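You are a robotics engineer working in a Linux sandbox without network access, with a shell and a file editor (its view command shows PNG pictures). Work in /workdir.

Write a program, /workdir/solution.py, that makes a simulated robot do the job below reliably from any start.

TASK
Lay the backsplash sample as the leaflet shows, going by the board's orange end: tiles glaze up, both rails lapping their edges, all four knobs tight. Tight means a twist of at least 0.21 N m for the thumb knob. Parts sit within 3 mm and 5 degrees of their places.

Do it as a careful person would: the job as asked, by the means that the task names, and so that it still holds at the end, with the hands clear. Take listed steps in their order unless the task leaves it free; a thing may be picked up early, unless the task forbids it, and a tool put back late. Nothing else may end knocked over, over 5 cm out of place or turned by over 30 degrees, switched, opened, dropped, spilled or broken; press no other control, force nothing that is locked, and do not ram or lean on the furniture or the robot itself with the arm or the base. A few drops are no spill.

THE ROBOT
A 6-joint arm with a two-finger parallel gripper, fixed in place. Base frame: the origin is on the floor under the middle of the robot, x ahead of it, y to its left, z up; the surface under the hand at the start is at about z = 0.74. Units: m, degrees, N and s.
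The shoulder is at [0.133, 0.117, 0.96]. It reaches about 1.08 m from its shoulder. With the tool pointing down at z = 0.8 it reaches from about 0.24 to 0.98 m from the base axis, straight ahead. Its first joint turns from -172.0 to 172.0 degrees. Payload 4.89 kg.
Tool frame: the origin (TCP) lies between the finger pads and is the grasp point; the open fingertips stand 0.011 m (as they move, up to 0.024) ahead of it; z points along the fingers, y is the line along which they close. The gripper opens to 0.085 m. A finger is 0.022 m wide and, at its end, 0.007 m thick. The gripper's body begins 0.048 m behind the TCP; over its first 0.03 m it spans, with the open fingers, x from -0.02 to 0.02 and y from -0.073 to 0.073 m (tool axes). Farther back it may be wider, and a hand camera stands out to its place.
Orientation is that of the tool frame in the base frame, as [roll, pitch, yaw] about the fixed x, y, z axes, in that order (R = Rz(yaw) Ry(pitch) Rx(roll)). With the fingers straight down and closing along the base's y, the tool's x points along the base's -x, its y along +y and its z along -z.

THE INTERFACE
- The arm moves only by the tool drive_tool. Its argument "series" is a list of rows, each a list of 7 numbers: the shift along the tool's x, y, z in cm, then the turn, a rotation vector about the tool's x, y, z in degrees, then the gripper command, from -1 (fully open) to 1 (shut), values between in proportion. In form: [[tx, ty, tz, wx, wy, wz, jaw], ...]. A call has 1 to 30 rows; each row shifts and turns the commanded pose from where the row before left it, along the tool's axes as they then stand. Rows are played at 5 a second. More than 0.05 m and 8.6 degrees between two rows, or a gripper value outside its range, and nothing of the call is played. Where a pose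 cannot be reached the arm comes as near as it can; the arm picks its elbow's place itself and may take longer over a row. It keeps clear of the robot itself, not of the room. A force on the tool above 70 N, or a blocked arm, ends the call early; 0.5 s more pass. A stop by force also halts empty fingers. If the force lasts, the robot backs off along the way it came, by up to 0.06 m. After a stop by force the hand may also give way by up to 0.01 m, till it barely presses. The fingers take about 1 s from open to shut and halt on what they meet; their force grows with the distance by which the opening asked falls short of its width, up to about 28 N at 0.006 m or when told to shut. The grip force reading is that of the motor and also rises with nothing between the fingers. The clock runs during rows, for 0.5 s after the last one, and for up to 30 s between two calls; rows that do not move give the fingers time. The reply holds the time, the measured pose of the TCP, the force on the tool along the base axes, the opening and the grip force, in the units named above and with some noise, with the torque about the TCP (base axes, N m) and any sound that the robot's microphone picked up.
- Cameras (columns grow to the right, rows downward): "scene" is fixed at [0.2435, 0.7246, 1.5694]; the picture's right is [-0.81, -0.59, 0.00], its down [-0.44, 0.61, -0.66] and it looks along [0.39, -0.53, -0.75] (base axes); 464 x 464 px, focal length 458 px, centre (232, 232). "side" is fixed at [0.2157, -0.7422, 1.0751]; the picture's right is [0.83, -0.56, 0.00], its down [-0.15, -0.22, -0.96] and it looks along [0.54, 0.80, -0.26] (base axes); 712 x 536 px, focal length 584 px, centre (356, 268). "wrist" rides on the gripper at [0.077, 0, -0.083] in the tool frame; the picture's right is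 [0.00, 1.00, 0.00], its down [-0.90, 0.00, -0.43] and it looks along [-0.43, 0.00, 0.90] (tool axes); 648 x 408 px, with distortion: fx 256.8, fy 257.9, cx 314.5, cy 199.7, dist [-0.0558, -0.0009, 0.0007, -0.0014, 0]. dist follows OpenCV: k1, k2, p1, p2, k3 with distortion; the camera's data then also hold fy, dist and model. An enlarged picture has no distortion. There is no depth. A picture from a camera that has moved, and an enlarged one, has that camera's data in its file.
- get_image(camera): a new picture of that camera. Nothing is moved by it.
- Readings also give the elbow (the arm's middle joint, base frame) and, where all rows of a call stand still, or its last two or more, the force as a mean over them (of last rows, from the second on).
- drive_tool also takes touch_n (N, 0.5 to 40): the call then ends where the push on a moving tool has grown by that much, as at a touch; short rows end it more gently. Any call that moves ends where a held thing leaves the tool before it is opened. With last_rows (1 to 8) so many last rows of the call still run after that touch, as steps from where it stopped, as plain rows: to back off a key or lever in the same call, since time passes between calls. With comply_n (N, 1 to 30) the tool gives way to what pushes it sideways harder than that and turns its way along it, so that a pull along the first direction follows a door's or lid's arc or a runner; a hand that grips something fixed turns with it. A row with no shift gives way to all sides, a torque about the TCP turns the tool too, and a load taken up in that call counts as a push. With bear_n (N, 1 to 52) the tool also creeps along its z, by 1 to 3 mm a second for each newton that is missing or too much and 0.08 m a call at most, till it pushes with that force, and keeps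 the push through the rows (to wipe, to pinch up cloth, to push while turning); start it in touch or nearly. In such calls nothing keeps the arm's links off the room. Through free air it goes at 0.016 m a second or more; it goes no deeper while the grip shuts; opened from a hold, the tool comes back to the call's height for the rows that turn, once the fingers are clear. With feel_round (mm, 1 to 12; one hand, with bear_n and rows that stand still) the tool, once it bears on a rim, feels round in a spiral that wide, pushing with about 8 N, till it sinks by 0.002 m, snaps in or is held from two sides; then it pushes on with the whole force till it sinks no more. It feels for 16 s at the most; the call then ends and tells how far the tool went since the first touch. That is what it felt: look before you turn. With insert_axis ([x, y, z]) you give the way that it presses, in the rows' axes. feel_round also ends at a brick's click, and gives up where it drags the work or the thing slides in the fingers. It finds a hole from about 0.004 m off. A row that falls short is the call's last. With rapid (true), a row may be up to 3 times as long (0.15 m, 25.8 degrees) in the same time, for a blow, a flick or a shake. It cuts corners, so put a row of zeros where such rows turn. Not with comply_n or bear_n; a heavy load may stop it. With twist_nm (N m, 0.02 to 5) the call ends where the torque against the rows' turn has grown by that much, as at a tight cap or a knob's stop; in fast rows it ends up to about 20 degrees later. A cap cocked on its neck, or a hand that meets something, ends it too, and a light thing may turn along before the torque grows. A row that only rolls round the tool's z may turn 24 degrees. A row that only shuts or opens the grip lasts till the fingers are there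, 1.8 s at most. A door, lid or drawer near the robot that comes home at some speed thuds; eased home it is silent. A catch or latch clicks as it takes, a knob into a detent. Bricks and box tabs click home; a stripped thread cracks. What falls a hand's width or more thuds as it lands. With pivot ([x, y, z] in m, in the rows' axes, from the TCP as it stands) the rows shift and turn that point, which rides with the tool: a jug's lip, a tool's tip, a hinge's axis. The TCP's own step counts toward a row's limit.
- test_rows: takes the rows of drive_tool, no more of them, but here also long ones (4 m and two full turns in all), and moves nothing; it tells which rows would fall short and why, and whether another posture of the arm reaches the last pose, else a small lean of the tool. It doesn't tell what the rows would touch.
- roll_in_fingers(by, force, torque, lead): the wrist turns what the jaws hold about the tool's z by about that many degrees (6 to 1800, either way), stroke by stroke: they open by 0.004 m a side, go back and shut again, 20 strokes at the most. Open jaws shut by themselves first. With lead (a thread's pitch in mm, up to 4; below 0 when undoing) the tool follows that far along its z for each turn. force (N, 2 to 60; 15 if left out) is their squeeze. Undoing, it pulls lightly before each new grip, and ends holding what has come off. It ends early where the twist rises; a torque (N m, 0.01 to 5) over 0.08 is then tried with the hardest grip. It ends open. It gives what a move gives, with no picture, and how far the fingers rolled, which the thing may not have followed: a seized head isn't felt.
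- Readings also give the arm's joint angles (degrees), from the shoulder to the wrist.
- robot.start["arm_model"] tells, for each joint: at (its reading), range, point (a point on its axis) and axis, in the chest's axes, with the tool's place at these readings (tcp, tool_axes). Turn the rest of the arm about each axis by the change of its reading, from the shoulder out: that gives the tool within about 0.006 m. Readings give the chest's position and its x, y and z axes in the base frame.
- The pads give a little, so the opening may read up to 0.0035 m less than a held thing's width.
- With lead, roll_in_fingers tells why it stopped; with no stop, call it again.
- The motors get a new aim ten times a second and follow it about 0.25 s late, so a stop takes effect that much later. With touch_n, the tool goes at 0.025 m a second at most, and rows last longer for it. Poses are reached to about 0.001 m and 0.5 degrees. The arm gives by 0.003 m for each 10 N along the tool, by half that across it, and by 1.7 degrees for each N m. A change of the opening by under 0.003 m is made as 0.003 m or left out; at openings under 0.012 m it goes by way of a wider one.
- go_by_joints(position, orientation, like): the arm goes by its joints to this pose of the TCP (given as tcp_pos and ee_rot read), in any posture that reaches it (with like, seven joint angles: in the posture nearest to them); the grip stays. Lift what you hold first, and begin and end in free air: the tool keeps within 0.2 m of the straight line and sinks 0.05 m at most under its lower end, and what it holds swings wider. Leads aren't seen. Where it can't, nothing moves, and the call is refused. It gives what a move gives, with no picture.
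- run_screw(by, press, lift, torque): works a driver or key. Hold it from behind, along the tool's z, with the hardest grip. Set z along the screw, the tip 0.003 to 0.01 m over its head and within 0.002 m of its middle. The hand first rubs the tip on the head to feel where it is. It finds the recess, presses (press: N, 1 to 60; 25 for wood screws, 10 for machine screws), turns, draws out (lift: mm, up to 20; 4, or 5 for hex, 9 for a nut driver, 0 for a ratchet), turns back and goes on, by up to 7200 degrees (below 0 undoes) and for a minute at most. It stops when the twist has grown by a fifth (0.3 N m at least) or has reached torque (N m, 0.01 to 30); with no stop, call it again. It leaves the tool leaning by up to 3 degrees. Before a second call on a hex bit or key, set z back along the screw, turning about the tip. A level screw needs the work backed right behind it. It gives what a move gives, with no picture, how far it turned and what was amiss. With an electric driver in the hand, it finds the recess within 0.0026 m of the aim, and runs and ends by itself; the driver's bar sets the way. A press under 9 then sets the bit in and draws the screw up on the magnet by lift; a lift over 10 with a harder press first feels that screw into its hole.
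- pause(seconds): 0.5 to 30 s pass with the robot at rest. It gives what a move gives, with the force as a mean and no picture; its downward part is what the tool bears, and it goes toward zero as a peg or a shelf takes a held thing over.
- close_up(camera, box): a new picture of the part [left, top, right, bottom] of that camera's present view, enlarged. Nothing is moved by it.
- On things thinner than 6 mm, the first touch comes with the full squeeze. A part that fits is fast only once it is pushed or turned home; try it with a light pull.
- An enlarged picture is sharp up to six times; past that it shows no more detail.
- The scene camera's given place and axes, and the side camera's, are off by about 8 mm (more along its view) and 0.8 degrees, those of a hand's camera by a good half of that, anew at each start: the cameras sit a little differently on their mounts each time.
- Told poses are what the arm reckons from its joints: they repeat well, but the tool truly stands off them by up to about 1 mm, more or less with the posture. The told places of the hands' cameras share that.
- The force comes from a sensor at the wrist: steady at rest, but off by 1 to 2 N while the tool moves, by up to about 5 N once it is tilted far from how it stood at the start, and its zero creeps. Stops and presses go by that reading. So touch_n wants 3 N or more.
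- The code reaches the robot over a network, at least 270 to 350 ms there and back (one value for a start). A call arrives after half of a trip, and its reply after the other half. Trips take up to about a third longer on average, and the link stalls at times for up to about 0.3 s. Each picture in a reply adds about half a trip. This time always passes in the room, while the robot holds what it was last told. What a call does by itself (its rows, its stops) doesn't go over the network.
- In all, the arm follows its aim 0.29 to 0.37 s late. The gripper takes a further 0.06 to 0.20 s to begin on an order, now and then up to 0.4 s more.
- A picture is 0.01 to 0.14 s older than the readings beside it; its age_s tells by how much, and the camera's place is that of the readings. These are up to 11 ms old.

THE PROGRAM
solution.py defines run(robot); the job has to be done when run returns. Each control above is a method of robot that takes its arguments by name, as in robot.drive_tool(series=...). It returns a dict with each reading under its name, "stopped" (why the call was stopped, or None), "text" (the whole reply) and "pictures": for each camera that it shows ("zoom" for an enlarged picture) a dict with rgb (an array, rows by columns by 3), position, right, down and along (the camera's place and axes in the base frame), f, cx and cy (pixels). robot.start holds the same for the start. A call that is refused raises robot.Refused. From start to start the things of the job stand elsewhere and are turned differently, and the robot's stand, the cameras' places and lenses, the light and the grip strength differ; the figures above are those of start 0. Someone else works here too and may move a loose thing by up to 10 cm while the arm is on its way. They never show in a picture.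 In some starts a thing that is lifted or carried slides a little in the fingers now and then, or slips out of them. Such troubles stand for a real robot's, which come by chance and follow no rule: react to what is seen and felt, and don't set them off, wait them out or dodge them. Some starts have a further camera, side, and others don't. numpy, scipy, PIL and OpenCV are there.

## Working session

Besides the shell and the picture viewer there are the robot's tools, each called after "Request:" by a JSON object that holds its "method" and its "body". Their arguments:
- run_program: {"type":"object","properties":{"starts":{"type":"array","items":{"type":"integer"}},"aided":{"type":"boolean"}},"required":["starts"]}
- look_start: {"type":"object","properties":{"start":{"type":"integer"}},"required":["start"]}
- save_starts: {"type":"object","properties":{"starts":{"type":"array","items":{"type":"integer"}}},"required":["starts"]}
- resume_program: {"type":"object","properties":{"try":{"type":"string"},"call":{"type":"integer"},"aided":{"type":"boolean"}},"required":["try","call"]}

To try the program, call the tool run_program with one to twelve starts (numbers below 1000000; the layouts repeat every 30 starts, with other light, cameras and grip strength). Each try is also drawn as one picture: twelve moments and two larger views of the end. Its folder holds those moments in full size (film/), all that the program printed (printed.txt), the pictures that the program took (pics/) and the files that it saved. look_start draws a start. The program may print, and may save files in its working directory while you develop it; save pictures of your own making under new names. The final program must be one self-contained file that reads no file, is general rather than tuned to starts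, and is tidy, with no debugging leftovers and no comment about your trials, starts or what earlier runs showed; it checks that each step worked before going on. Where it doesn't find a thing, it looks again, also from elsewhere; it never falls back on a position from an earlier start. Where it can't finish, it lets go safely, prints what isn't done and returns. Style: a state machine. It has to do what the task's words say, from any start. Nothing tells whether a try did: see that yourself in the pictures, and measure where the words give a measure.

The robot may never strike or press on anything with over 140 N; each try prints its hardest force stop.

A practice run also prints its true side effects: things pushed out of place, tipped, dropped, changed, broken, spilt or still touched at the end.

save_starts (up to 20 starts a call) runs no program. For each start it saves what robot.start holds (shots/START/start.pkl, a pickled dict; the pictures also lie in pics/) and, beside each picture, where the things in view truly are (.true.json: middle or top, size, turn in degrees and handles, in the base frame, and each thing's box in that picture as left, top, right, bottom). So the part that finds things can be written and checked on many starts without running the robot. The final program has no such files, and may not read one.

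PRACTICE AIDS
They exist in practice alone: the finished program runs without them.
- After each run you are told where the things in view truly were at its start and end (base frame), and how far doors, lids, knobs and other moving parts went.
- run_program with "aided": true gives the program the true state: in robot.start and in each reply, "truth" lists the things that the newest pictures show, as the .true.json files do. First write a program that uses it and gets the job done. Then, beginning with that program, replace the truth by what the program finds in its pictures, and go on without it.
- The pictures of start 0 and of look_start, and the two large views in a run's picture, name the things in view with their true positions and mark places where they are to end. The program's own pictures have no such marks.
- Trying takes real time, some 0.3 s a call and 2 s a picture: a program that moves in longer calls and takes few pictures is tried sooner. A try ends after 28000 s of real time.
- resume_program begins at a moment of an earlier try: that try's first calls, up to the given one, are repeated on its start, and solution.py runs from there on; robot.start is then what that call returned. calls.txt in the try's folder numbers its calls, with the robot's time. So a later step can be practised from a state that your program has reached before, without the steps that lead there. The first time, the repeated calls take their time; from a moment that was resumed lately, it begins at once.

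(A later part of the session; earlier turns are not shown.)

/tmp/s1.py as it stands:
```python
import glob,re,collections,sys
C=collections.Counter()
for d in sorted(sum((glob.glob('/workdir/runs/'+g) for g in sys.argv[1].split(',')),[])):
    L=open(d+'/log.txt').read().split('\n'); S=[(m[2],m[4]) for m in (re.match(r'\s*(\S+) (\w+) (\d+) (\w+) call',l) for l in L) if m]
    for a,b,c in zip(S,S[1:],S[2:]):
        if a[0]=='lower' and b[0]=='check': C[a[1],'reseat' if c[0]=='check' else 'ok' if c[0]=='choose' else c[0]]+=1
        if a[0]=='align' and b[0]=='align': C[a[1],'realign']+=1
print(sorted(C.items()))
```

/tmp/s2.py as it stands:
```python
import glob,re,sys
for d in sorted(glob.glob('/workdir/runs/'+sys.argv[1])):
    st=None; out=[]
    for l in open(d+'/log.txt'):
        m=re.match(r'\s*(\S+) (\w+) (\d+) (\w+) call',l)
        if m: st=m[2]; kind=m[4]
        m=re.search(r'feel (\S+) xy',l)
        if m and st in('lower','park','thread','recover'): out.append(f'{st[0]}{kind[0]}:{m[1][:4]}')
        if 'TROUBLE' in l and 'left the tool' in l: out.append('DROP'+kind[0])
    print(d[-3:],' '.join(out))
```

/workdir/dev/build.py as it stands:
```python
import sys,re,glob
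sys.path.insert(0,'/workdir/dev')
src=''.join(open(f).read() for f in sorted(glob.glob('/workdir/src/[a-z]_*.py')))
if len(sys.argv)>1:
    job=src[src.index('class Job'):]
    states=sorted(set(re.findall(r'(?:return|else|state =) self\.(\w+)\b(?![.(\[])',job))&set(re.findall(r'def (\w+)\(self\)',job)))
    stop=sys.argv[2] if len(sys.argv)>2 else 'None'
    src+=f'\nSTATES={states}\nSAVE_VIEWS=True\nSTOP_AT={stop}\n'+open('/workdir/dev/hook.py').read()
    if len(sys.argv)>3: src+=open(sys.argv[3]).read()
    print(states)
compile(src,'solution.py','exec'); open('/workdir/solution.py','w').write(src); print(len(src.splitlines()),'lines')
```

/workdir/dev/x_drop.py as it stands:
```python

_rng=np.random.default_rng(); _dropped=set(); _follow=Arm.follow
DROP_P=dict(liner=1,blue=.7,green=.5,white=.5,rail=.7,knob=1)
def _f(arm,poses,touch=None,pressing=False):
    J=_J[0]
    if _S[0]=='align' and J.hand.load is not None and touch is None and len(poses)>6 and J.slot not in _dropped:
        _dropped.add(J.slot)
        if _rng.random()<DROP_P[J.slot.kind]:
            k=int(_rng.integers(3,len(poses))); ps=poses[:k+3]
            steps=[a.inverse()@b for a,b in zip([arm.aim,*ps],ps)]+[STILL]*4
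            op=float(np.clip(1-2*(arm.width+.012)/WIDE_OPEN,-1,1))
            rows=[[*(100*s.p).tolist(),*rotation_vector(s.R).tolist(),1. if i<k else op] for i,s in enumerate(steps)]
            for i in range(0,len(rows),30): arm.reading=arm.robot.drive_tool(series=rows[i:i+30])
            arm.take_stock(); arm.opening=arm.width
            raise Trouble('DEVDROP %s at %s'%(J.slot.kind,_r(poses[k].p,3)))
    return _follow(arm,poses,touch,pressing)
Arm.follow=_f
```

Request:
{"method": "run_program", "body": {"starts": [123,125,126,132,142,146,134,137,144,148]}}

```text
start 123: the program ran to its end; ended at 2558 s after 906 calls; force stops 0; side effects: none; picture: runs/022_start123/film.png
truly, at the start (base frame, m): tile sample board middle [0.699, 0.086, 0.764], turned 90.0 degrees; black liner tile middle [0.534, 0.157, 0.746], turned -20.0 degrees; blue square tile middle [0.955, 0.464, 0.746], turned 83.0 degrees; green long tile middle [0.523, 0.462, 0.746], turned -12.0 degrees; green long tile middle [0.569, 0.583, 0.746], turned 124.0 degrees; white long tile middle [0.682, 0.426, 0.746], turned 11.0 degrees; white long tile middle [0.704, 0.562, 0.746], turned 38.0 degrees; blue square tile middle [0.838, -0.274, 0.746], turned 145.0 degrees; white long tile middle [0.556, -0.254, 0.746], turned 8.0 degrees; white long tile middle [0.525, -0.41, 0.746], turned 79.0 degrees; green long tile middle [0.688, -0.263, 0.746], turned 24.0 degrees; green long tile middle [0.673, -0.392, 0.746], turned -176.0 degrees; edge rail middle [0.644, 0.352, 0.748], turned -178.0 degrees; edge rail middle [0.706, -0.15, 0.748], turned -1.0 degrees; thumb knob middle [0.544, 0.279, 0.748], turned -168.0 degrees; thumb knob middle [0.46, 0.214,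 0.748], turned 122.0 degrees
truly, at the end (base frame, m): tile sample board middle [0.699, 0.086, 0.764], turned 89.0 degrees; black liner tile middle [0.699, 0.097, 0.766], turned -90.0 degrees; blue square tile middle [0.7, 0.189, 0.766], turned 89.0 degrees; green long tile middle [0.753, 0.03, 0.766], turned 89.0 degrees; green long tile middle [0.671, 0.135, 0.766], turned 0.0 degrees; white long tile middle [0.725, -0.051, 0.766], turned -1.0 degrees; white long tile middle [0.67, 0.058, 0.766], turned 0.0 degrees; blue square tile middle [0.698, 0.003, 0.766], turned 179.0 degrees; white long tile middle [0.645, 0.218, 0.766], turned -90.0 degrees; white long tile middle [0.755, 0.161, 0.766], turned -91.0 degrees; green long tile middle [0.642, -0.024, 0.766], turned 90.0 degrees; green long tile middle [0.727, 0.244, 0.766], turned 179.0 degrees; edge rail middle [0.791, 0.095, 0.768], turned 89.0 degrees; edge rail middle [0.607, 0.098, 0.768], turned -91.0 degrees; thumb knob middle [0.795, -0.035, 0.785], turned -7.0 degrees; thumb knob middle [0.6, -0.033, 0.785], turned 84.0 degrees
pick: the liner part is no longer in its place
align: the blue part has slid in the fingers
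align: stopped in row 6: the held thing left the tool; the commanded pose is now the measured one
align: the green part has slid in the fingers
align: stopped in row 7: the held thing left the tool; the commanded pose is now the measured one
The sample is laid.

start 125: the program ran to its end; ended at 2576 s after 932 calls; force stops 0; side effects: none; picture: runs/022_start125/film.png
truly, at the start (base frame, m): tile sample board middle [0.855, 0.054, 0.764], turned -92.0 degrees; black liner tile middle [0.673, 0.001, 0.746], turned -19.0 degrees; blue square tile middle [1.0, 0.398, 0.746], turned 12.0 degrees; green long tile middle [0.693, 0.409, 0.746], turned 159.0 degrees; green long tile middle [0.738, 0.509, 0.746], turned -12.0 degrees; white long tile middle [0.896, 0.387, 0.746], turned 11.0 degrees; white long tile middle [0.92, 0.505, 0.746], turned 67.0 degrees; blue square tile middle [0.98, -0.323, 0.746], turned -7.0 degrees; white long tile middle [0.711, -0.275, 0.746], turned -16.0 degrees; white long tile middle [0.707, -0.456, 0.746], turned 121.0 degrees; green long tile middle [0.895, -0.283, 0.746], turned -90.0 degrees; green long tile middle [0.873, -0.423, 0.746], turned 39.0 degrees; edge rail middle [0.805, 0.294, 0.748], turned 180.0 degrees; edge rail middle [0.805, -0.194, 0.748], turned 0.0 degrees; thumb knob middle [0.698, 0.201, 0.748], turned -106.0 degrees; thumb knob middle [0.609, 0.196, 0.748], turned -151.0 degrees
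truly, at the end (base frame, m): tile sample board middle [0.851, 0.054, 0.764], turned -91.0 degrees; black liner tile middle [0.851, 0.044, 0.766], turned -91.0 degrees; blue square tile middle [0.849, -0.049, 0.766], turned -1.0 degrees; green long tile middle [0.797, 0.111, 0.766], turned -90.0 degrees; green long tile middle [0.908, 0.164, 0.766], turned -90.0 degrees; white long tile middle [0.904, -0.078, 0.766], turned 89.0 degrees; white long tile middle [0.795, -0.02, 0.766], turned -91.0 degrees; blue square tile middle [0.852, 0.137, 0.766], turned -1.0 degrees; white long tile middle [0.878, 0.082, 0.766], turned -2.0 degrees; white long tile middle [0.825, 0.193, 0.766], turned 179.0 degrees; green long tile middle [0.877, 0.005, 0.766], turned -1.0 degrees; green long tile middle [0.821, -0.103, 0.766], turned -1.0 degrees; edge rail middle [0.758, 0.045, 0.768], turned -91.0 degrees; edge rail middle [0.943, 0.043, 0.768], turned 89.0 degrees; thumb knob middle [0.751, -0.084, 0.785], turned -132.0 degrees; thumb knob middle [0.946, -0.088, 0.785], turned 37.0 degrees
align: something is in the way under the hand
align: something is in the way under the hand
align: stopped in row 11: the held thing left the tool; the commanded pose is now the measured one
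The sample is laid.

start 126: the program ran to its end; ended at 2153 s after 753 calls; force stops 0; side effects: none; picture: runs/022_start126/film.png
truly, at the start (base frame, m): tile sample board middle [0.86, 0.049, 0.764], turned -90.0 degrees; black liner tile middle [0.605, 0.078, 0.746], turned 3.0 degrees; blue square tile middle [0.977, 0.442, 0.746], turned 145.0 degrees; green long tile middle [0.64, 0.48, 0.746], turned -86.0 degrees; green long tile middle [0.734, 0.488, 0.746], turned -105.0 degrees; white long tile middle [0.783, 0.368, 0.746], turned 7.0 degrees; white long tile middle [0.95, 0.571, 0.746], turned -152.0 degrees; blue square tile middle [1.085, -0.259, 0.746], turned -3.0 degrees; white long tile middle [0.687, -0.313, 0.746], turned -2.0 degrees; white long tile middle [0.767, -0.451, 0.746], turned 87.0 degrees; green long tile middle [0.848, -0.277, 0.746], turned -6.0 degrees; green long tile middle [0.862, -0.424, 0.746], turned -101.0 degrees; edge rail middle [0.8, 0.29, 0.748], turned -179.0 degrees; edge rail middle [0.819, -0.201, 0.748], turned -1.0 degrees; thumb knob middle [0.672, 0.204, 0.748], turned -100.0 degrees; thumb knob middle [0.62, 0.226, 0.748], turned -161.0 degrees
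truly, at the end (base frame, m): tile sample board middle [0.857, 0.049, 0.764], turned -89.0 degrees; black liner tile middle [0.857, 0.039, 0.766], turned -89.0 degrees; blue square tile middle [0.856, 0.132, 0.766], turned 91.0 degrees; green long tile middle [0.801, 0.103, 0.766], turned -89.0 degrees; green long tile middle [0.911, 0.161, 0.766], turned 91.0 degrees; white long tile middle [0.883, 0.077, 0.766], turned 1.0 degrees; white long tile middle [0.804, -0.028, 0.766], turned 91.0 degrees; blue square tile middle [0.858, -0.055, 0.766], turned 91.0 degrees; white long tile middle [0.827, 0.187, 0.766], turned 1.0 degrees; white long tile middle [0.914, -0.081, 0.766], turned -89.0 degrees; green long tile middle [0.885, 0.001, 0.766], turned 1.0 degrees; green long tile middle [0.831, -0.109, 0.766], turned 1.0 degrees; edge rail middle [0.765, 0.037, 0.768], turned -89.0 degrees; edge rail middle [0.949, 0.04, 0.768], turned 91.0 degrees; thumb knob middle [0.758, 0.168, 0.785], turned -113.0 degrees; thumb knob middle [0.953, 0.171, 0.785], turned -172.0 degrees
The sample is laid.

start 132: the program ran to its end; ended at 2351 s after 795 calls; force stops 0; side effects: none; picture: runs/022_start132/film.png
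truly, at the start (base frame, m): tile sample board middle [0.842, 0.004, 0.764], turned -87.0 degrees; black liner tile middle [0.691, -0.033, 0.746], turned 1.0 degrees; blue square tile middle [1.035, 0.382, 0.746], turned -87.0 degrees; green long tile middle [0.692, 0.378, 0.746], turned -8.0 degrees; green long tile middle [0.683, 0.511, 0.746], turned 14.0 degrees; white long tile middle [0.871, 0.364, 0.746], turned 11.0 degrees; white long tile middle [0.924, 0.501, 0.746], turned -135.0 degrees; blue square tile middle [0.923, -0.404, 0.746], turned 30.0 degrees; white long tile middle [0.675, -0.329, 0.746], turned 2.0 degrees; white long tile middle [0.647, -0.442, 0.746], turned -11.0 degrees; green long tile middle [0.829, -0.323, 0.746], turned 3.0 degrees; green long tile middle [0.812, -0.421, 0.746], turned 22.0 degrees; edge rail middle [0.807, 0.254, 0.748], turned -178.0 degrees; edge rail middle [0.782, -0.25, 0.748], turned -4.0 degrees; thumb knob middle [0.682, 0.17, 0.748], turned 112.0 degrees; thumb knob middle [0.656, 0.094, 0.748], turned -90.0 degrees
truly, at the end (base frame, m): tile sample board middle [0.841, 0.004, 0.764], turned -87.0 degrees; black liner tile middle [0.842, -0.005, 0.766], turned 93.0 degrees; blue square tile middle [0.846, -0.098, 0.766], turned -87.0 degrees; green long tile middle [0.82, -0.155, 0.766], turned 3.0 degrees; green long tile middle [0.871, -0.042, 0.766], turned 3.0 degrees; white long tile middle [0.867, 0.033, 0.766], turned 3.0 degrees; white long tile middle [0.79, -0.073, 0.766], turned 93.0 degrees; blue square tile middle [0.837, 0.088, 0.766], turned 93.0 degrees; white long tile middle [0.902, -0.124, 0.766], turned 92.0 degrees; white long tile middle [0.807, 0.141, 0.766], turned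 3.0 degrees; green long tile middle [0.783, 0.057, 0.766], turned 92.0 degrees; green long tile middle [0.891, 0.117, 0.766], turned -87.0 degrees; edge rail middle [0.933, -0.001, 0.768], turned 93.0 degrees; edge rail middle [0.749, -0.009, 0.768], turned -87.0 degrees; thumb knob middle [0.738, 0.12, 0.785], turned 84.0 degrees; thumb knob middle [0.933, 0.129, 0.785], turned -118.0 degrees
align: the white part has slid in the fingers
The sample is laid.

start 142: the program ran to its end; ended at 2323 s after 860 calls; force stops 0; side effects: none; picture: runs/022_start142/film.png
truly, at the start (base frame, m): tile sample board middle [0.878, 0.139, 0.764], turned -92.0 degrees; black liner tile middle [0.677, 0.164, 0.746], turned -1.0 degrees; blue square tile middle [0.962, 0.516, 0.746], turned -75.0 degrees; green long tile middle [0.679, 0.5, 0.746], turned -173.0 degrees; green long tile middle [0.684, 0.645, 0.746], turned -35.0 degrees; white long tile middle [0.829, 0.473, 0.746], turned 4.0 degrees; white long tile middle [0.816, 0.61, 0.746], turned 157.0 degrees; blue square tile middle [0.957, -0.183, 0.746], turned 120.0 degrees; white long tile middle [0.704, -0.205, 0.746], turned -170.0 degrees; white long tile middle [0.731, -0.373, 0.746], turned 165.0 degrees; green long tile middle [0.835, -0.164, 0.746], turned -1.0 degrees; green long tile middle [0.959, -0.293, 0.746], turned 87.0 degrees; edge rail middle [0.807, 0.399, 0.748], turned 178.0 degrees; edge rail middle [0.805, -0.094, 0.748], turned 0.0 degrees; thumb knob middle [0.641, 0.34, 0.748], turned -88.0 degrees; thumb knob middle [0.628, 0.253, 0.748], turned -126.0 degrees
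truly, at the end (base frame, m): tile sample board middle [0.845, 0.138, 0.764], turned -84.0 degrees; black liner tile middle [0.846, 0.128, 0.766], turned -84.0 degrees; blue square tile middle [0.856, 0.035, 0.766], turned -83.0 degrees; green long tile middle [0.783, 0.186, 0.766], turned -83.0 degrees; green long tile middle [0.877, 0.093, 0.766], turned 6.0 degrees; white long tile middle [0.914, 0.013, 0.766], turned 96.0 degrees; white long tile middle [0.799, 0.056, 0.766], turned 97.0 degrees; blue square tile middle [0.836, 0.22, 0.766], turned 97.0 degrees; white long tile middle [0.801, 0.272, 0.766], turned -173.0 degrees; white long tile middle [0.868, 0.169, 0.766], turned -173.0 degrees; green long tile middle [0.887, 0.254, 0.766], turned -84.0 degrees; green long tile middle [0.834, -0.022, 0.766], turned -174.0 degrees; edge rail middle [0.937, 0.138, 0.768], turned 96.0 degrees; edge rail middle [0.754, 0.117, 0.768], turned -83.0 degrees; thumb knob middle [0.734, 0.246, 0.785], turned -110.0 degrees; thumb knob middle [0.957, 0.01, 0.785], turned -169.0 degrees
align: the knob part has slid in the fingers
The sample is laid.

start 146: the program ran to its end; ended at 2219 s after 765 calls; force stops 0; side effects: none; picture: runs/022_start146/film.png
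truly, at the start (base frame, m): tile sample board middle [0.656, 0.115, 0.764], turned -91.0 degrees; black liner tile middle [0.493, 0.084, 0.746], turned -162.0 degrees; blue square tile middle [0.888, 0.422, 0.746], turned -8.0 degrees; green long tile middle [0.545, 0.44, 0.746], turned 126.0 degrees; green long tile middle [0.618, 0.57, 0.746], turned -156.0 degrees; white long tile middle [0.673, 0.442, 0.746], turned -5.0 degrees; white long tile middle [0.856, 0.531, 0.746], turned -177.0 degrees; blue square tile middle [0.799, -0.215, 0.746], turned 79.0 degrees; white long tile middle [0.521, -0.208, 0.746], turned 0.0 degrees; white long tile middle [0.598, -0.342, 0.746], turned -6.0 degrees; green long tile middle [0.662, -0.232, 0.746], turned 8.0 degrees; green long tile middle [0.832, -0.334, 0.746], turned 166.0 degrees; edge rail middle [0.655, 0.345, 0.748], turned -180.0 degrees; edge rail middle [0.703, -0.13, 0.748], turned -2.0 degrees; thumb knob middle [0.487, 0.274, 0.748], turned -147.0 degrees; thumb knob middle [0.456, 0.215, 0.748], turned -11.0 degrees
truly, at the end (base frame, m): tile sample board middle [0.655, 0.115, 0.764], turned -91.0 degrees; black liner tile middle [0.655, 0.105, 0.766], turned -91.0 degrees; blue square tile middle [0.653, 0.012, 0.766], turned -1.0 degrees; green long tile middle [0.625, -0.042, 0.766], turned 0.0 degrees; green long tile middle [0.601, 0.172, 0.766], turned -92.0 degrees; white long tile middle [0.708, -0.017, 0.766], turned 89.0 degrees; white long tile middle [0.599, 0.041, 0.766], turned -91.0 degrees; blue square tile middle [0.656, 0.198, 0.766], turned 89.0 degrees; white long tile middle [0.683, 0.143, 0.766], turned -1.0 degrees; white long tile middle [0.63, 0.254, 0.766], turned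 -1.0 degrees; green long tile middle [0.682, 0.067, 0.766], turned -1.0 degrees; green long tile middle [0.712, 0.224, 0.766], turned 90.0 degrees; edge rail middle [0.563, 0.106, 0.768], turned -91.0 degrees; edge rail middle [0.747, 0.104, 0.768], turned 89.0 degrees; thumb knob middle [0.755, 0.234, 0.785], turned 179.0 degrees; thumb knob middle [0.556, -0.023, 0.785], turned -51.0 degrees
align: the blue part has slid in the fingers
align: stopped in row 5: the held thing left the tool; the commanded pose is now the measured one
The sample is laid.

start 134: the program ran to its end; ended at 2034 s after 733 calls; force stops 0; side effects: none; picture: runs/022_start134/film.png
truly, at the start (base frame, m): tile sample board middle [0.726, -0.004, 0.764], turned -93.0 degrees; black liner tile middle [0.534, -0.008, 0.746], turned 13.0 degrees; blue square tile middle [0.955, 0.282, 0.746], turned 61.0 degrees; green long tile middle [0.52, 0.336, 0.746], turned -136.0 degrees; green long tile middle [0.579, 0.478, 0.746], turned -74.0 degrees; white long tile middle [0.666, 0.314, 0.746], turned -10.0 degrees; white long tile middle [0.774, 0.483, 0.746], turned 42.0 degrees; blue square tile middle [0.748, -0.4, 0.746], turned 153.0 degrees; white long tile middle [0.53, -0.332, 0.746], turned 11.0 degrees; white long tile middle [0.504, -0.485, 0.746], turned 121.0 degrees; green long tile middle [0.696, -0.324, 0.746], turned -2.0 degrees; green long tile middle [0.68, -0.516, 0.746], turned -121.0 degrees; edge rail middle [0.68, 0.241, 0.748], turned -179.0 degrees; edge rail middle [0.631, -0.259, 0.748], turned 2.0 degrees; thumb knob middle [0.492, 0.189, 0.748], turned -93.0 degrees; thumb knob middle [0.539, 0.131, 0.748], turned -61.0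 degrees
truly, at the end (base frame, m): tile sample board middle [0.726, -0.003, 0.764], turned -93.0 degrees; black liner tile middle [0.726, -0.013, 0.766], turned 87.0 degrees; blue square tile middle [0.72, -0.106, 0.766], turned -4.0 degrees; green long tile middle [0.788, 0.104, 0.766], turned 86.0 degrees; green long tile middle [0.751, -0.053, 0.766], turned 176.0 degrees; white long tile middle [0.773, -0.137, 0.766], turned 87.0 degrees; white long tile middle [0.755, 0.023, 0.766], turned -4.0 degrees; blue square tile middle [0.731, 0.079, 0.766], turned 177.0 degrees; white long tile middle [0.667, -0.076, 0.766], turned -94.0 degrees; white long tile middle [0.706, 0.136, 0.766], turned 176.0 degrees; green long tile middle [0.674, 0.056, 0.766], turned 86.0 degrees; green long tile middle [0.689, -0.16, 0.766], turned -4.0 degrees; edge rail middle [0.817, -0.019, 0.768], turned 86.0 degrees; edge rail middle [0.633, -0.009, 0.768], turned -93.0 degrees; thumb knob middle [0.83, 0.111, 0.785], turned -116.0 degrees; thumb knob middle [0.635, 0.122, 0.785], turned -70.0 degrees
drag: the blue part isn't felt in its place
The sample is laid.

start 137: the program ran to its end; ended at 2111 s after 723 calls; force stops 0; side effects: none; picture: runs/022_start137/film.png
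truly, at the start (base frame, m): tile sample board middle [0.698, 0.21, 0.764], turned -93.0 degrees; black liner tile middle [0.513, 0.152, 0.746], turned 9.0 degrees; blue square tile middle [0.909, 0.516, 0.746], turned 105.0 degrees; green long tile middle [0.53, 0.558, 0.746], turned -90.0 degrees; green long tile middle [0.585, 0.694, 0.746], turned 172.0 degrees; white long tile middle [0.703, 0.526, 0.746], turned -6.0 degrees; white long tile middle [0.808, 0.661, 0.746], turned -121.0 degrees; blue square tile middle [0.796, -0.136, 0.746], turned 100.0 degrees; white long tile middle [0.554, -0.137, 0.746], turned -178.0 degrees; white long tile middle [0.511, -0.289, 0.746], turned 28.0 degrees; green long tile middle [0.693, -0.113, 0.746], turned -3.0 degrees; green long tile middle [0.751, -0.312, 0.746], turned 55.0 degrees; edge rail middle [0.646, 0.453, 0.748], turned 180.0 degrees; edge rail middle [0.655, -0.044, 0.748], turned 0.0 degrees; thumb knob middle [0.52, 0.389, 0.748], turned 142.0 degrees; thumb knob middle [0.487, 0.273, 0.748], turned 66.0 degrees
truly, at the end (base frame, m): tile sample board middle [0.698, 0.21, 0.764], turned -93.0 degrees; black liner tile middle [0.697, 0.199, 0.766], turned -93.0 degrees; blue square tile middle [0.692, 0.106, 0.766], turned 87.0 degrees; green long tile middle [0.645, 0.267, 0.766], turned -93.0 degrees; green long tile middle [0.722, 0.16, 0.766], turned 176.0 degrees; white long tile middle [0.677, 0.348, 0.766], turned -3.0 degrees; white long tile middle [0.639, 0.136, 0.766], turned -93.0 degrees; blue square tile middle [0.702, 0.292, 0.766], turned 87.0 degrees; white long tile middle [0.727, 0.236, 0.766], turned 177.0 degrees; white long tile middle [0.746, 0.076, 0.766], turned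 87.0 degrees; green long tile middle [0.758, 0.317, 0.766], turned -93.0 degrees; green long tile middle [0.662, 0.053, 0.766], turned -3.0 degrees; edge rail middle [0.605, 0.204, 0.768], turned -93.0 degrees; edge rail middle [0.789, 0.194, 0.768], turned 87.0 degrees; thumb knob middle [0.802, 0.324, 0.785], turned 111.0 degrees; thumb knob middle [0.607, 0.335, 0.785], turned 53.0 degrees
The sample is laid.

start 144: the program ran to its end; ended at 2084 s after 685 calls; force stops 0; side effects: none; picture: runs/022_start144/film.png
truly, at the start (base frame, m): tile sample board middle [0.761, 0.104, 0.764], turned -90.0 degrees; black liner tile middle [0.573, 0.096, 0.746], turned 4.0 degrees; blue square tile middle [0.907, 0.433, 0.746], turned -179.0 degrees; green long tile middle [0.565, 0.445, 0.746], turned 179.0 degrees; green long tile middle [0.607, 0.555, 0.746], turned 104.0 degrees; white long tile middle [0.728, 0.442, 0.746], turned 16.0 degrees; white long tile middle [0.781, 0.587, 0.746], turned 68.0 degrees; blue square tile middle [0.87, -0.271, 0.746], turned 52.0 degrees; white long tile middle [0.587, -0.255, 0.746], turned 10.0 degrees; white long tile middle [0.609, -0.37, 0.746], turned 80.0 degrees; green long tile middle [0.725, -0.245, 0.746], turned 18.0 degrees; green long tile middle [0.833, -0.403, 0.746], turned 72.0 degrees; edge rail middle [0.799, 0.342, 0.748], turned -178.0 degrees; edge rail middle [0.7, -0.154, 0.748], turned -4.0 degrees; thumb knob middle [0.539, 0.329, 0.748], turned 101.0 degrees; thumb knob middle [0.579, 0.221, 0.748], turned 154.0 degrees
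truly, at the end (base frame, m): tile sample board middle [0.761, 0.104, 0.764], turned -90.0 degrees; black liner tile middle [0.76, 0.094, 0.766], turned -90.0 degrees; blue square tile middle [0.761, 0.001, 0.766], turned -180.0 degrees; green long tile middle [0.705, 0.158, 0.766], turned -89.0 degrees; green long tile middle [0.788, 0.056, 0.766], turned 1.0 degrees; white long tile middle [0.787, 0.132, 0.766], turned 1.0 degrees; white long tile middle [0.706, 0.028, 0.766], turned 90.0 degrees; blue square tile middle [0.76, 0.187, 0.766], turned 90.0 degrees; white long tile middle [0.732, 0.241, 0.766], turned 1.0 degrees; white long tile middle [0.817, -0.026, 0.766], turned -90.0 degrees; green long tile middle [0.814, 0.214, 0.766], turned -90.0 degrees; green long tile middle [0.734, -0.055, 0.766], turned -179.0 degrees; edge rail middle [0.669, 0.093, 0.768], turned -90.0 degrees; edge rail middle [0.853, 0.094, 0.768], turned 91.0 degrees; thumb knob middle [0.664, -0.037, 0.785], turned 57.0 degrees; thumb knob middle [0.859, -0.036, 0.785], turned 113.0 degrees
The sample is laid.

start 148: the program ran to its end; ended at 2507 s after 908 calls; force stops 0; side effects: none; picture: runs/022_start148/film.png
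truly, at the start (base frame, m): tile sample board middle [0.732, -0.006, 0.764], turned -86.0 degrees; black liner tile middle [0.548, -0.012, 0.746], turned 158.0 degrees; blue square tile middle [0.91, 0.341, 0.746], turned 46.0 degrees; green long tile middle [0.599, 0.364, 0.746], turned 167.0 degrees; green long tile middle [0.586, 0.512, 0.746], turned -118.0 degrees; white long tile middle [0.728, 0.335, 0.746], turned 6.0 degrees; white long tile middle [0.718, 0.444, 0.746], turned -94.0 degrees; blue square tile middle [0.919, -0.346, 0.746], turned 103.0 degrees; white long tile middle [0.62, -0.34, 0.746], turned -94.0 degrees; white long tile middle [0.597, -0.473, 0.746], turned 77.0 degrees; green long tile middle [0.731, -0.373, 0.746], turned 11.0 degrees; green long tile middle [0.845, -0.478, 0.746], turned 12.0 degrees; edge rail middle [0.705, 0.244, 0.748], turned 180.0 degrees; edge rail middle [0.689, -0.239, 0.748], turned 0.0 degrees; thumb knob middle [0.54, 0.17, 0.748], turned -68.0 degrees; thumb knob middle [0.536, 0.107, 0.748], turned -40.0 degrees
truly, at the end (base frame, m): tile sample board middle [0.731, -0.006, 0.764], turned -86.0 degrees; black liner tile middle [0.732, -0.015, 0.766], turned 93.0 degrees; blue square tile middle [0.737, -0.109, 0.766], turned 3.0 degrees; green long tile middle [0.761, -0.052, 0.766], turned 4.0 degrees; green long tile middle [0.78, 0.107, 0.766], turned 93.0 degrees; white long tile middle [0.757, 0.024, 0.766], turned 3.0 degrees; white long tile middle [0.695, 0.13, 0.766], turned -177.0 degrees; blue square tile middle [0.726, 0.077, 0.766], turned 93.0 degrees; white long tile middle [0.681, -0.084, 0.766], turned -86.0 degrees; white long tile middle [0.794, -0.132, 0.766], turned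 -87.0 degrees; green long tile middle [0.673, 0.046, 0.766], turned 94.0 degrees; green long tile middle [0.713, -0.165, 0.766], turned 4.0 degrees; edge rail middle [0.824, -0.009, 0.768], turned 94.0 degrees; edge rail middle [0.64, -0.021, 0.768], turned -87.0 degrees; thumb knob middle [0.821, 0.12, 0.785], turned -88.0 degrees; thumb knob middle [0.643, -0.152, 0.785], turned -73.0 degrees
drag: the blue part isn't felt in its place
align: stopped in row 13: the held thing left the tool; the commanded pose is now the measured one
align: the green part has slid in the fingers
align: the rail part has slid in the fingers
The sample is laid.
```

```bash
cd /workdir && python /tmp/s1.py '022*' | tail -12; python /tmp/s2.py '022*'; echo; grep -B7 "in the way" runs/022_start125/log.txt | cut -c1-170; for r in 134 148; do grep -B9 -A9 "isn't felt" runs/022_start$r/log.txt | grep "plan\|tip pose\|feel\|TROUBLE\|loose\|fit best" | cut -c1-520; done
```

```text
[(('blue', 'ok'), 20), (('green', 'ok'), 40), (('liner', 'ok'), 10), (('rail', 'ok'), 20), (('white', 'ok'), 39), (('white', 'reseat'), 1)]
123 ll:-0.0 rb:5.8 DROPb lb:-0.0 lb:0.3 rg:5.62 DROPr lr:0.04 lr:0.14 tk:-1.3 tk:-0.9 tk:-1.0 tk:-0.2
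125 ll:-0.1 pb:0.3 lb:0.1 pb:0.0 lb:-0.1 rw:0.3 rr:3.17 lr:0.11 lr:0.21 tk:-0.9 tk:-1.2 tk:-0.9 DROPk tk:1.3 tk:-1.1
126 ll:0.2 lb:-0.1 pb:0.0 lb:0.1 lr:0.42 lr:0.62 tk:-1.0 tk:-0.9 tk:-1.1 tk:-1.2
132 ll:0.2 pb:0.1 lb:0.1 pb:-0.1 lb:0.0 rw:3.2 lr:0.52 lr:0.02 tk:-1.1 tk:-0.9 tk:-0.5 tk:-1.2
134 ll:0.1 lb:0.2 lb:-0.0 lr:0.52 lr:0.32 tk:3.3 tk:3.3 tk:0.7 tk:-0.8 tk:-0.7 tk:-0.5
137 ll:-0.3 lb:-0.0 pb:0.1 lb:0.3 lr:0.11 lr:-0.0 tk:-1.2 tk:-1.1 tk:-1.0 tk:-1.1
142 ll:1.4 lb:0.2 pb:0.0 lb:0.0 lr:0.22 lr:0.42 tk:-0.8 tk:-1.0 tk:-0.8 rk:None tk:-1.1
144 ll:0.2 lb:0.1 lb:0.1 lr:0.22 lr:0.72 tk:-1.0 tk:-1.1 tk:0.2 tk:-1.2
146 ll:0.3 lb:0.1 rb:2.7 lb:0.2 DROPw lr:0.02 lr:0.12 tk:-0.7 tk:-0.9 tk:-0.8 tk:-0.9
148 ll:-0.2 lb:0.3 DROPb lb:0.3 rg:3.5 rr:1.14 lr:0.12 lr:0.22 tk:-1.2 tk:-0.9 tk:-1.1 tk:-0.1

  930.5 pick 10 white call 440
  935.2     fit white v [82] sup 1.00 d [0.62, 0.22, 0.0] [0.0, -0.0, 0.06] at [0.8416, 0.4588, 0.7531] 59.0
  938.6     settle [0.2, 0.18, 0.41] max 0.40
  943.3     picked white [-0.0, 0.0, 12.3] up [0.0, 0.0, 1.0] w 0.05 [-0.0, 0.0, 12.4]
  943.3 align 10 white call 446
  949.7     fit white v [83] sup 1.00 d [-0.25, -0.18, -0.0] [0.0, -0.0, 0.16] at [0.7968, -0.0203, 0.8071] -90.5
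  949.7     fit board v [83] sup 0.98 d [-0.07, -0.48, 0.0] [-0.0, 0.0, -0.02] at [0.8515, 0.0438, 0.7601] -90.9
  953.4 TROUBLE align something is in the way under the hand w 0.05
--
 1102.3 pick 11 rail call 514
 1107.7     fit rail v [105] sup 1.00 d [0.17, 0.17, 0.0] [0.0, 0.0, 0.06] at [0.8054, -0.1943, 0.7571] 0.1
 1110.8     settle [-0.2, -0.16, 0.05] max 0.42
 1115.0     picked rail [-40.0, 0.0, 14.3] up [0.0, 0.0, 1.0] w 0.0343 [-40.0, 0.0, 14.5]
 1115.0 align 11 rail call 520
 1119.8     fit rail v [106] sup 0.95 d [-2.11, -0.34, 0.0] [-0.0, 0.0, -0.77] at [0.949, 0.0388, 0.8123] 85.8
 1119.8     fit board v [106] sup 1.00 d [0.0, 0.26, -0.0] [0.0, 0.0, 0.04] at [0.8519, 0.0437, 0.7601] -90.9
 1122.1 TROUBLE align something is in the way under the hand w 0.0355
  205.2     fit best blue v [23] sup 1.00 d [0.62, 0.62, -0.0] [0.0, 0.0, 0.9] at [0.9558, 0.2809, 0.7532] 60.9
  205.2 make_plan 2 blue call 100
  205.2     plan blue [0.956, 0.281, 0.753] 0.100 [-0.0, 0.0, 12.3] [-45.0, -16.0, 0.0] []
  205.2     tip pose [0.957, 0.281, 0.779] yaw 17 lean [4.0, -11.0] shift [-45.1, -16.4, 0.0]
  217.1     feel None xy [-0.1, -0.2] F [-0.9, 1.0, 0.1] T [-0.15, -0.15, 0.0]
  217.1 TROUBLE drag the blue part isn't felt in its place w 0.0
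  265.3     loose [('white', [0.668, 0.312, 0.753], 169), ('white', [0.776, 0.48, 0.753], 43), ('blue', [0.924, 0.34, 0.753], 70), ('white', [0.504, -0.488, 0.753], 121), ('white', [0.528, -0.332, 0.753], 12), ('rail', [0.632, -0.26, 0.757], 1), ('rail', [0.68, 0.24, 0.757], -179), ('green', [0.68, -0.516, 0.753], 60), ('green', [0.58, 0.476, 0.753], 105), ('green', [0.696, -0.328, 0.753], 0), ('green', [0.52, 0.336, 0.753], 43), ('knob', [0.54, 0.128, 0.757], 0), ('knob', [0.492, 0.188, 0.757], 0), ('knob', [0.552
  158.1     fit best blue v [18] sup 0.99 d [0.23, 1.33, 0.0] [-0.0, 0.0, 0.7] at [0.9112, 0.3411, 0.7527] 45.7
  158.1 make_plan 1 blue call 75
  158.1     plan blue [0.911, 0.341, 0.753] 0.075 [-0.0, 0.0, 12.3] [-24.0, 4.0, 0.0] []
  158.1     tip pose [0.906, 0.342, 0.777] yaw 46 lean [-0.0, 0.0] shift [-23.6, 4.2, 0.0]
  171.4     feel None xy [0.6, -0.2] F [-0.8, 1.6, -0.6] T [-0.22, -0.11, 0.01]
  171.4 TROUBLE drag the blue part isn't felt in its place w 0.0
  220.5     loose [('white', [0.62, -0.34, 0.753], 86), ('white', [0.596, -0.472, 0.753], 76), ('white', [0.728, 0.336, 0.753], 5), ('blue', [0.92, -0.344, 0.753], 20), ('white', [0.716, 0.444, 0.753], 86), ('blue', [0.972, 0.268, 0.753], 40), ('rail', [0.692, -0.24, 0.757], 0), ('rail', [0.708, 0.244, 0.757], 180), ('green', [0.6, 0.364, 0.753], 167), ('green', [0.732, -0.372, 0.753], 10), ('green', [0.588, 0.512, 0.753], 62), ('green', [0.844, -0.476, 0.753], 12), ('knob', [0.54, 0.17, 0.757], 0), ('knob', [0.536
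```

```bash
cd /workdir && grep -h SOUND runs/022*/log.txt runs/019*/log.txt | cut -c10-140 | sort | uniq -c; grep -h "  roll " runs/022*/log.txt | sed 's/.*\] //' | sed 's/[0-9]\+\.[0-9]\+/#/g' | sort | uniq -c; grep -h "  roll " runs/022_start125/log.txt | cut -c1-230; python - <<'E'
import glob,re,numpy as np
for d in sorted(glob.glob('/workdir/runs/022*')):
    L=open(d+'/log.txt').read(); last=L[L.rindex(' review '):]
    R=[(m[1],float(m[2]),eval(m[3]),eval(m[4])) for m in re.finditer(r'fit (\w+) v \[.*?\] sup (\S+) d (\[.*?\]) (\[.*?\])',last) if m[1]!='board']
    print(d[-3:],len(R),'min sup %.2f'%min(r[1] for r in R),'max off %.2f'%max(np.hypot(*r[2][:2]) for r in R),'max turn %.2f'%max(abs(r[3][2]) for r in R if r[0]!='knob'), 'zero-support fits',len(re.findall(r'sup 0\.00',L)), 'board fits<.5',len(re.findall(r'fit board v \S+ sup 0\.[0-4]',L)))
E
```

```text
     80 None
      1 it turns too hard, or the strokes slip, at about # N m
     40 the twist at the wrist rose to the torque asked for
 1529.5     roll 1060.0 [0.7558, 0.1758, 0.8126] [179.7, -0.1, 33.7] None
 1621.4     roll 1060.0 [0.7559, 0.1756, 0.8087] [-179.2, 0.2, 33.5] None
 1661.7     roll 83.0 [0.756, 0.1757, 0.8082] [-180.0, -0.2, 109.4] the twist at the wrist rose to the torque asked for
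 1776.1     roll 1070.0 [0.7515, -0.0845, 0.8112] [-179.1, -0.2, 9.1] None
 1869.3     roll 1070.0 [0.7513, -0.0839, 0.8078] [-179.8, 0.2, 9.2] None
 1902.9     roll 29.0 [0.7515, -0.0838, 0.8084] [180.0, 0.0, -154.1] the twist at the wrist rose to the torque asked for
 2026.0     roll 1060.0 [0.9507, 0.1727, 0.8119] [179.5, 0.5, 33.9] None
 2116.9     roll 1060.0 [0.9497, 0.1731, 0.8097] [179.7, 0.2, 34.2] None
 2161.7     roll 39.0 [0.9501, 0.1727, 0.808] [-179.9, 0.2, -165.5] the twist at the wrist rose to the torque asked for
 2375.1     roll 1060.0 [0.9455, -0.0878, 0.8135] [-179.8, 0.0, 18.9] None
 2470.2     roll 1060.0 [0.9464, -0.0878, 0.8086] [-179.4, 0.3, 19.0] None
 2519.8     roll 215.0 [0.946, -0.0879, 0.8078] [179.9, -0.3, -164.2] the twist at the wrist rose to the torque asked for
123 19 min sup 0.00 max off 1.04 max turn 1.11 zero-support fits 5 board fits<.5 1
125 18 min sup 0.00 max off 2.26 max turn 0.36 zero-support fits 15 board fits<.5 4
126 18 min sup 0.00 max off 1.25 max turn 0.42 zero-support fits 18 board fits<.5 3
132 18 min sup 0.00 max off 1.52 max turn 0.64 zero-support fits 8 board fits<.5 2
134 18 min sup 0.00 max off 0.85 max turn 0.80 zero-support fits 19 board fits<.5 3
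137 17 min sup 0.65 max off 1.21 max turn 2.83 zero-support fits 3 board fits<.5 1
142 18 min sup 0.00 max off 1.61 max turn 1.02 zero-support fits 4 board fits<.5 2
144 18 min sup 0.00 max off 0.90 max turn 0.74 zero-support fits 15 board fits<.5 2
146 18 min sup 0.00 max off 1.16 max turn 0.78 zero-support fits 12 board fits<.5 3
148 18 min sup 0.00 max off 1.09 max turn 0.69 zero-support fits 8 board fits<.5 2
```

```bash
cd /workdir && awk '/ review /{n=NR} {a[NR]=$0} END{for(i=n;i<=NR;i++)print a[i]}' runs/022_start125/log.txt | cut -c1-130; grep -B12 -A8 "turns too hard" runs/022*/log.txt | cut -c6-190; grep -A5 "fit board v \S* sup 0\.[0-4]" runs/022_start126/log.txt | cut -c1-130 | head -14
```

```text
 2536.8 review 16 knob call 918
 2547.5     fit board v [186, 187] sup 1.00 d [0.21, 0.13, 0.0] [0.0, 0.0, -0.1] at [0.8503, 0.0439, 0.7601] -91.1
 2547.5     fit blue v [186, 187] sup 1.00 d [-0.33, 1.04, 0.0] [-0.0, -0.0, -0.36] at [0.8531, 0.1372, 0.7731] -91.5
 2547.5     fit blue v [186, 187] sup 1.00 d [-0.01, 1.97, 0.0] [-0.0, 0.0, 0.05] at [0.8504, -0.0491, 0.7731] -91.1
 2547.5     fit green v [186, 187] sup 0.96 d [-0.53, 0.0, 0.0] [-0.0, 0.0, 0.24] at [0.9076, 0.1638, 0.7731] -90.9
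 2547.5     fit green v [186, 187] sup 1.00 d [-0.54, -0.0, 0.0] [0.0, 0.0, 0.24] at [0.7966, 0.111, 0.7731] -90.9
 2547.5     fit green v [186, 187] sup 1.00 d [1.18, 0.76, 0.0] [0.0, -0.0, 0.07] at [0.8782, 0.0061, 0.7731] -1.1
 2547.5     fit green v [186, 187] sup 1.00 d [0.0, 0.26, 0.0] [-0.0, 0.0, 0.15] at [0.8199, -0.1033, 0.7731] -1.0
 2547.5     fit white v [186, 187] sup 0.99 d [0.7, 0.57, 0.0] [-0.0, -0.0, -0.35] at [0.8792, 0.0819, 0.7731] -1.5
 2547.5     fit white v [186, 187] sup 0.99 d [0.0, 0.75, 0.0] [0.0, 0.0, -0.31] at [0.8257, 0.1931, 0.7731] -1.4
 2547.5     fit white v [186, 187] sup 1.00 d [0.77, 2.13, 0.0] [0.0, -0.0, 0.18] at [0.905, -0.0785, 0.7731] -90.9
 2547.5     fit white v [186, 187] sup 1.00 d [-0.63, 0.0, -0.0] [0.0, 0.0, -0.34] at [0.794, -0.0199, 0.7731] -91.5
 2547.5     fit rail v [186, 187] sup 1.00 d [0.54, -1.68, -0.0] [-0.0, 0.0, 0.03] at [0.944, 0.0426, 0.7771] 88.9
 2547.5     fit liner v [186, 187] sup 0.00 d [0.0, 0.0, 0.0] [0.0, 0.0, 0.0] at [0.8503, 0.0439, 0.7731] -1.1
 2547.5     fit rail v [186, 187] sup 1.00 d [0.76, 0.31, -0.0] [0.0, -0.0, -0.05] at [0.7586, 0.0449, 0.7771] -91.2
 2547.5     fit knob v [186, 187] sup 1.00 d [-0.26, 0.53, -0.0] [0.0, 0.0, -0.0] at [0.7559, 0.176, 0.7941] -91.1
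 2547.5     fit knob v [186, 187] sup 1.00 d [-0.15, 0.64, -0.0] [0.0, 0.0, 0.0] at [0.7509, -0.0841, 0.7941] -91.1
 2547.5     fit knob v [186, 187] sup 1.00 d [-0.22, 0.68, -0.0] [-0.0, -0.0, 0.0] at [0.951, 0.1721, 0.7941] -91.1
 2547.5     fit knob v [186, 187] sup 1.00 d [-0.26, 0.69, -0.0] [-0.0, 0.0, 0.0] at [0.9459, -0.0878, 0.7941] -91.1
 2547.5 choose 16 knob call 923
 2547.5 check 0 liner call 923
 2550.6     fit liner v [188] sup 1.00 d [0.0, 0.45, 0.0] [0.0, 0.0, -0.33] at [0.8503, 0.0443, 0.7731] -1.4
 2565.4     feel 0.31 xy [-0.6, -0.0] F [0.6, 2.0, -1.2] T [-0.23, 0.05, -0.04]
 2565.4 choose 0 liner call 929
 2565.4 finish 0 liner call 929
 2575.6 END laid 17 tight 4 board [0.8503, 0.0439, 0.7601]
022_start132/log.txt- 1880.2     roll 1050.0 [0.9333, 0.1289, 0.8134] [-180.0, -0.1, 33.4] None
022_start132/log.txt- 1881.6 check_knob 15 knob call 684
022_start132/log.txt- 1895.9     feel 3.2 xy [0.4, 0.3] F [-0.7, -0.6, -0.6] T [0.11, -0.1, -0.03]
022_start132/log.txt- 1899.5     fit knob v [136] sup 0.95 d [-0.56, -0.54, -0.0] [0.0, -0.0, -0.0] at [0.9328, 0.1295, 0.7973] -87.4
022_start132/log.txt- 1904.1     settle [-0.04, 0.27, 0.14] max 0.27
022_start132/log.txt- 1904.1 turn_knob 15 knob call 693
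022_start132/log.txt- 1970.7     roll 1050.0 [0.933, 0.1291, 0.8074] [179.4, -0.2, 33.2] None
022_start132/log.txt- 1972.1 check_knob 15 knob call 695
022_start132/log.txt- 1988.7     feel -0.5 xy [0.1, 0.4] F [-0.5, 0.3, 0.2] T [0.0, -0.11, -0.04]
022_start132/log.txt- 1992.3     fit knob v [137] sup 0.95 d [-0.37, -0.48, 0.0] [0.0, -0.0, 0.0] at [0.9329, 0.1293, 0.7936] -87.4
022_start132/log.txt- 2000.1     settle [-0.11, 0.25, -0.06] max 0.28
022_start132/log.txt- 2000.1 turn_knob 15 knob call 707
022_start132/log.txt: 2000.1     STOP it turns too hard, or the strokes slip, at about 0.27 N m [-0.7, -0.3, -0.6] [0.933, 0.1288, 0.808]
022_start132/log.txt: 2018.0     roll 110.0 [0.933, 0.1288, 0.808] [-180.0, 0.0, 53.9] it turns too hard, or the strokes slip, at about 0.27 N m
022_start132/log.txt- 2019.4 check_knob 15 knob call 709
022_start132/log.txt- 2034.6     feel -0.4 xy [0.3, -0.4] F [-0.5, 0.3, -0.2] T [0.0, -0.13, -0.03]
022_start132/log.txt- 2038.1     fit knob v [138] sup 0.96 d [-0.03, -0.19, 0.0] [0.0, -0.0, 0.0] at [0.9332, 0.129, 0.7937] -87.4
022_start132/log.txt- 2045.9     settle [-0.11, 0.18, -0.36] max 0.21
022_start132/log.txt- 2045.9 turn_knob 15 knob call 720
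022_start132/log.txt- 2045.9     STOP the twist at the wrist rose to the torque asked for [-1.1, -0.2, -0.4] [0.9331, 0.1292, 0.8078]
022_start132/log.txt- 2059.1     roll 8.0 [0.9331, 0.1292, 0.8078] [-180.0, 0.1, 172.1] the twist at the wrist rose to the torque asked for
022_start132/log.txt- 2060.5 check_knob 15 knob call 722
 1082.7     fit board v [98] sup 0.00 d [0.0, 0.0, 0.0] [0.0, 0.0, 0.0] at [0.8574, 0.0388, 0.7598] -89.1
 1082.7     fit blue v [98] sup 0.00 d [0.0, 0.0, 0.0] [0.0, 0.0, 0.0] at [0.8559, 0.1318, 0.7728] -89.1
 1082.7     fit blue v [98] sup 1.00 d [0.54, 0.0, 0.0] [0.0, -0.0, -0.02] at [0.8589, -0.0547, 0.7728] -89.1
 1100.5     settle [0.15, -0.1, 0.27] max 0.57
 1100.5     fit rail v [99] sup 1.00 d [-0.35, -0.03, 0.0] [0.0, -0.0, -0.07] at [0.7655, 0.0376, 0.8066] -89.3
 1100.5 lower 12 rail call 517
--
 1162.2     fit board v [105] sup 0.46 d [-0.04, -0.0, 0.0] [-0.0, 0.0, -0.01] at [0.8574, 0.0389, 0.7598] -89.1
 1162.2     fit blue v [105] sup 0.00 d [0.0, 0.0, 0.0] [0.0, 0.0, 0.0] at [0.8559, 0.1318, 0.7728] -89.1
 1162.2     fit blue v [105] sup 0.00 d [0.0, 0.0, 0.0] [0.0, 0.0, 0.0] at [0.8589, -0.0541, 0.7728] -89.1
 1162.2     fit green v [105] sup 0.00 d [0.0, 0.0, 0.0] [0.0, 0.0, 0.0] at [0.9105, 0.1602, 0.7728] -89.1
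 1162.2     fit green v [105] sup 0.00 d [0.0, 0.0, 0.0] [0.0, 0.0, 0.0] at [0.8014, 0.1035, 0.7728] -89.1
 1162.2     fit green v [105] sup 0.00 d [0.0, 0.0, 0.0] [0.0, 0.0, 0.0] at [0.8855, 0.0013, 0.7728] 0.9
--
```

```bash
cd /workdir && sed -i 's/DROP_P=dict(.*/DROP_P=dict(liner=1,blue=.7,green=.35,white=.35,rail=1,knob=1)/' dev/x_drop.py && python dev/build.py dev "lambda J: False" dev/x_drop.py | tail -1; cp -r src src_bak5
```

```text
2051 lines
```

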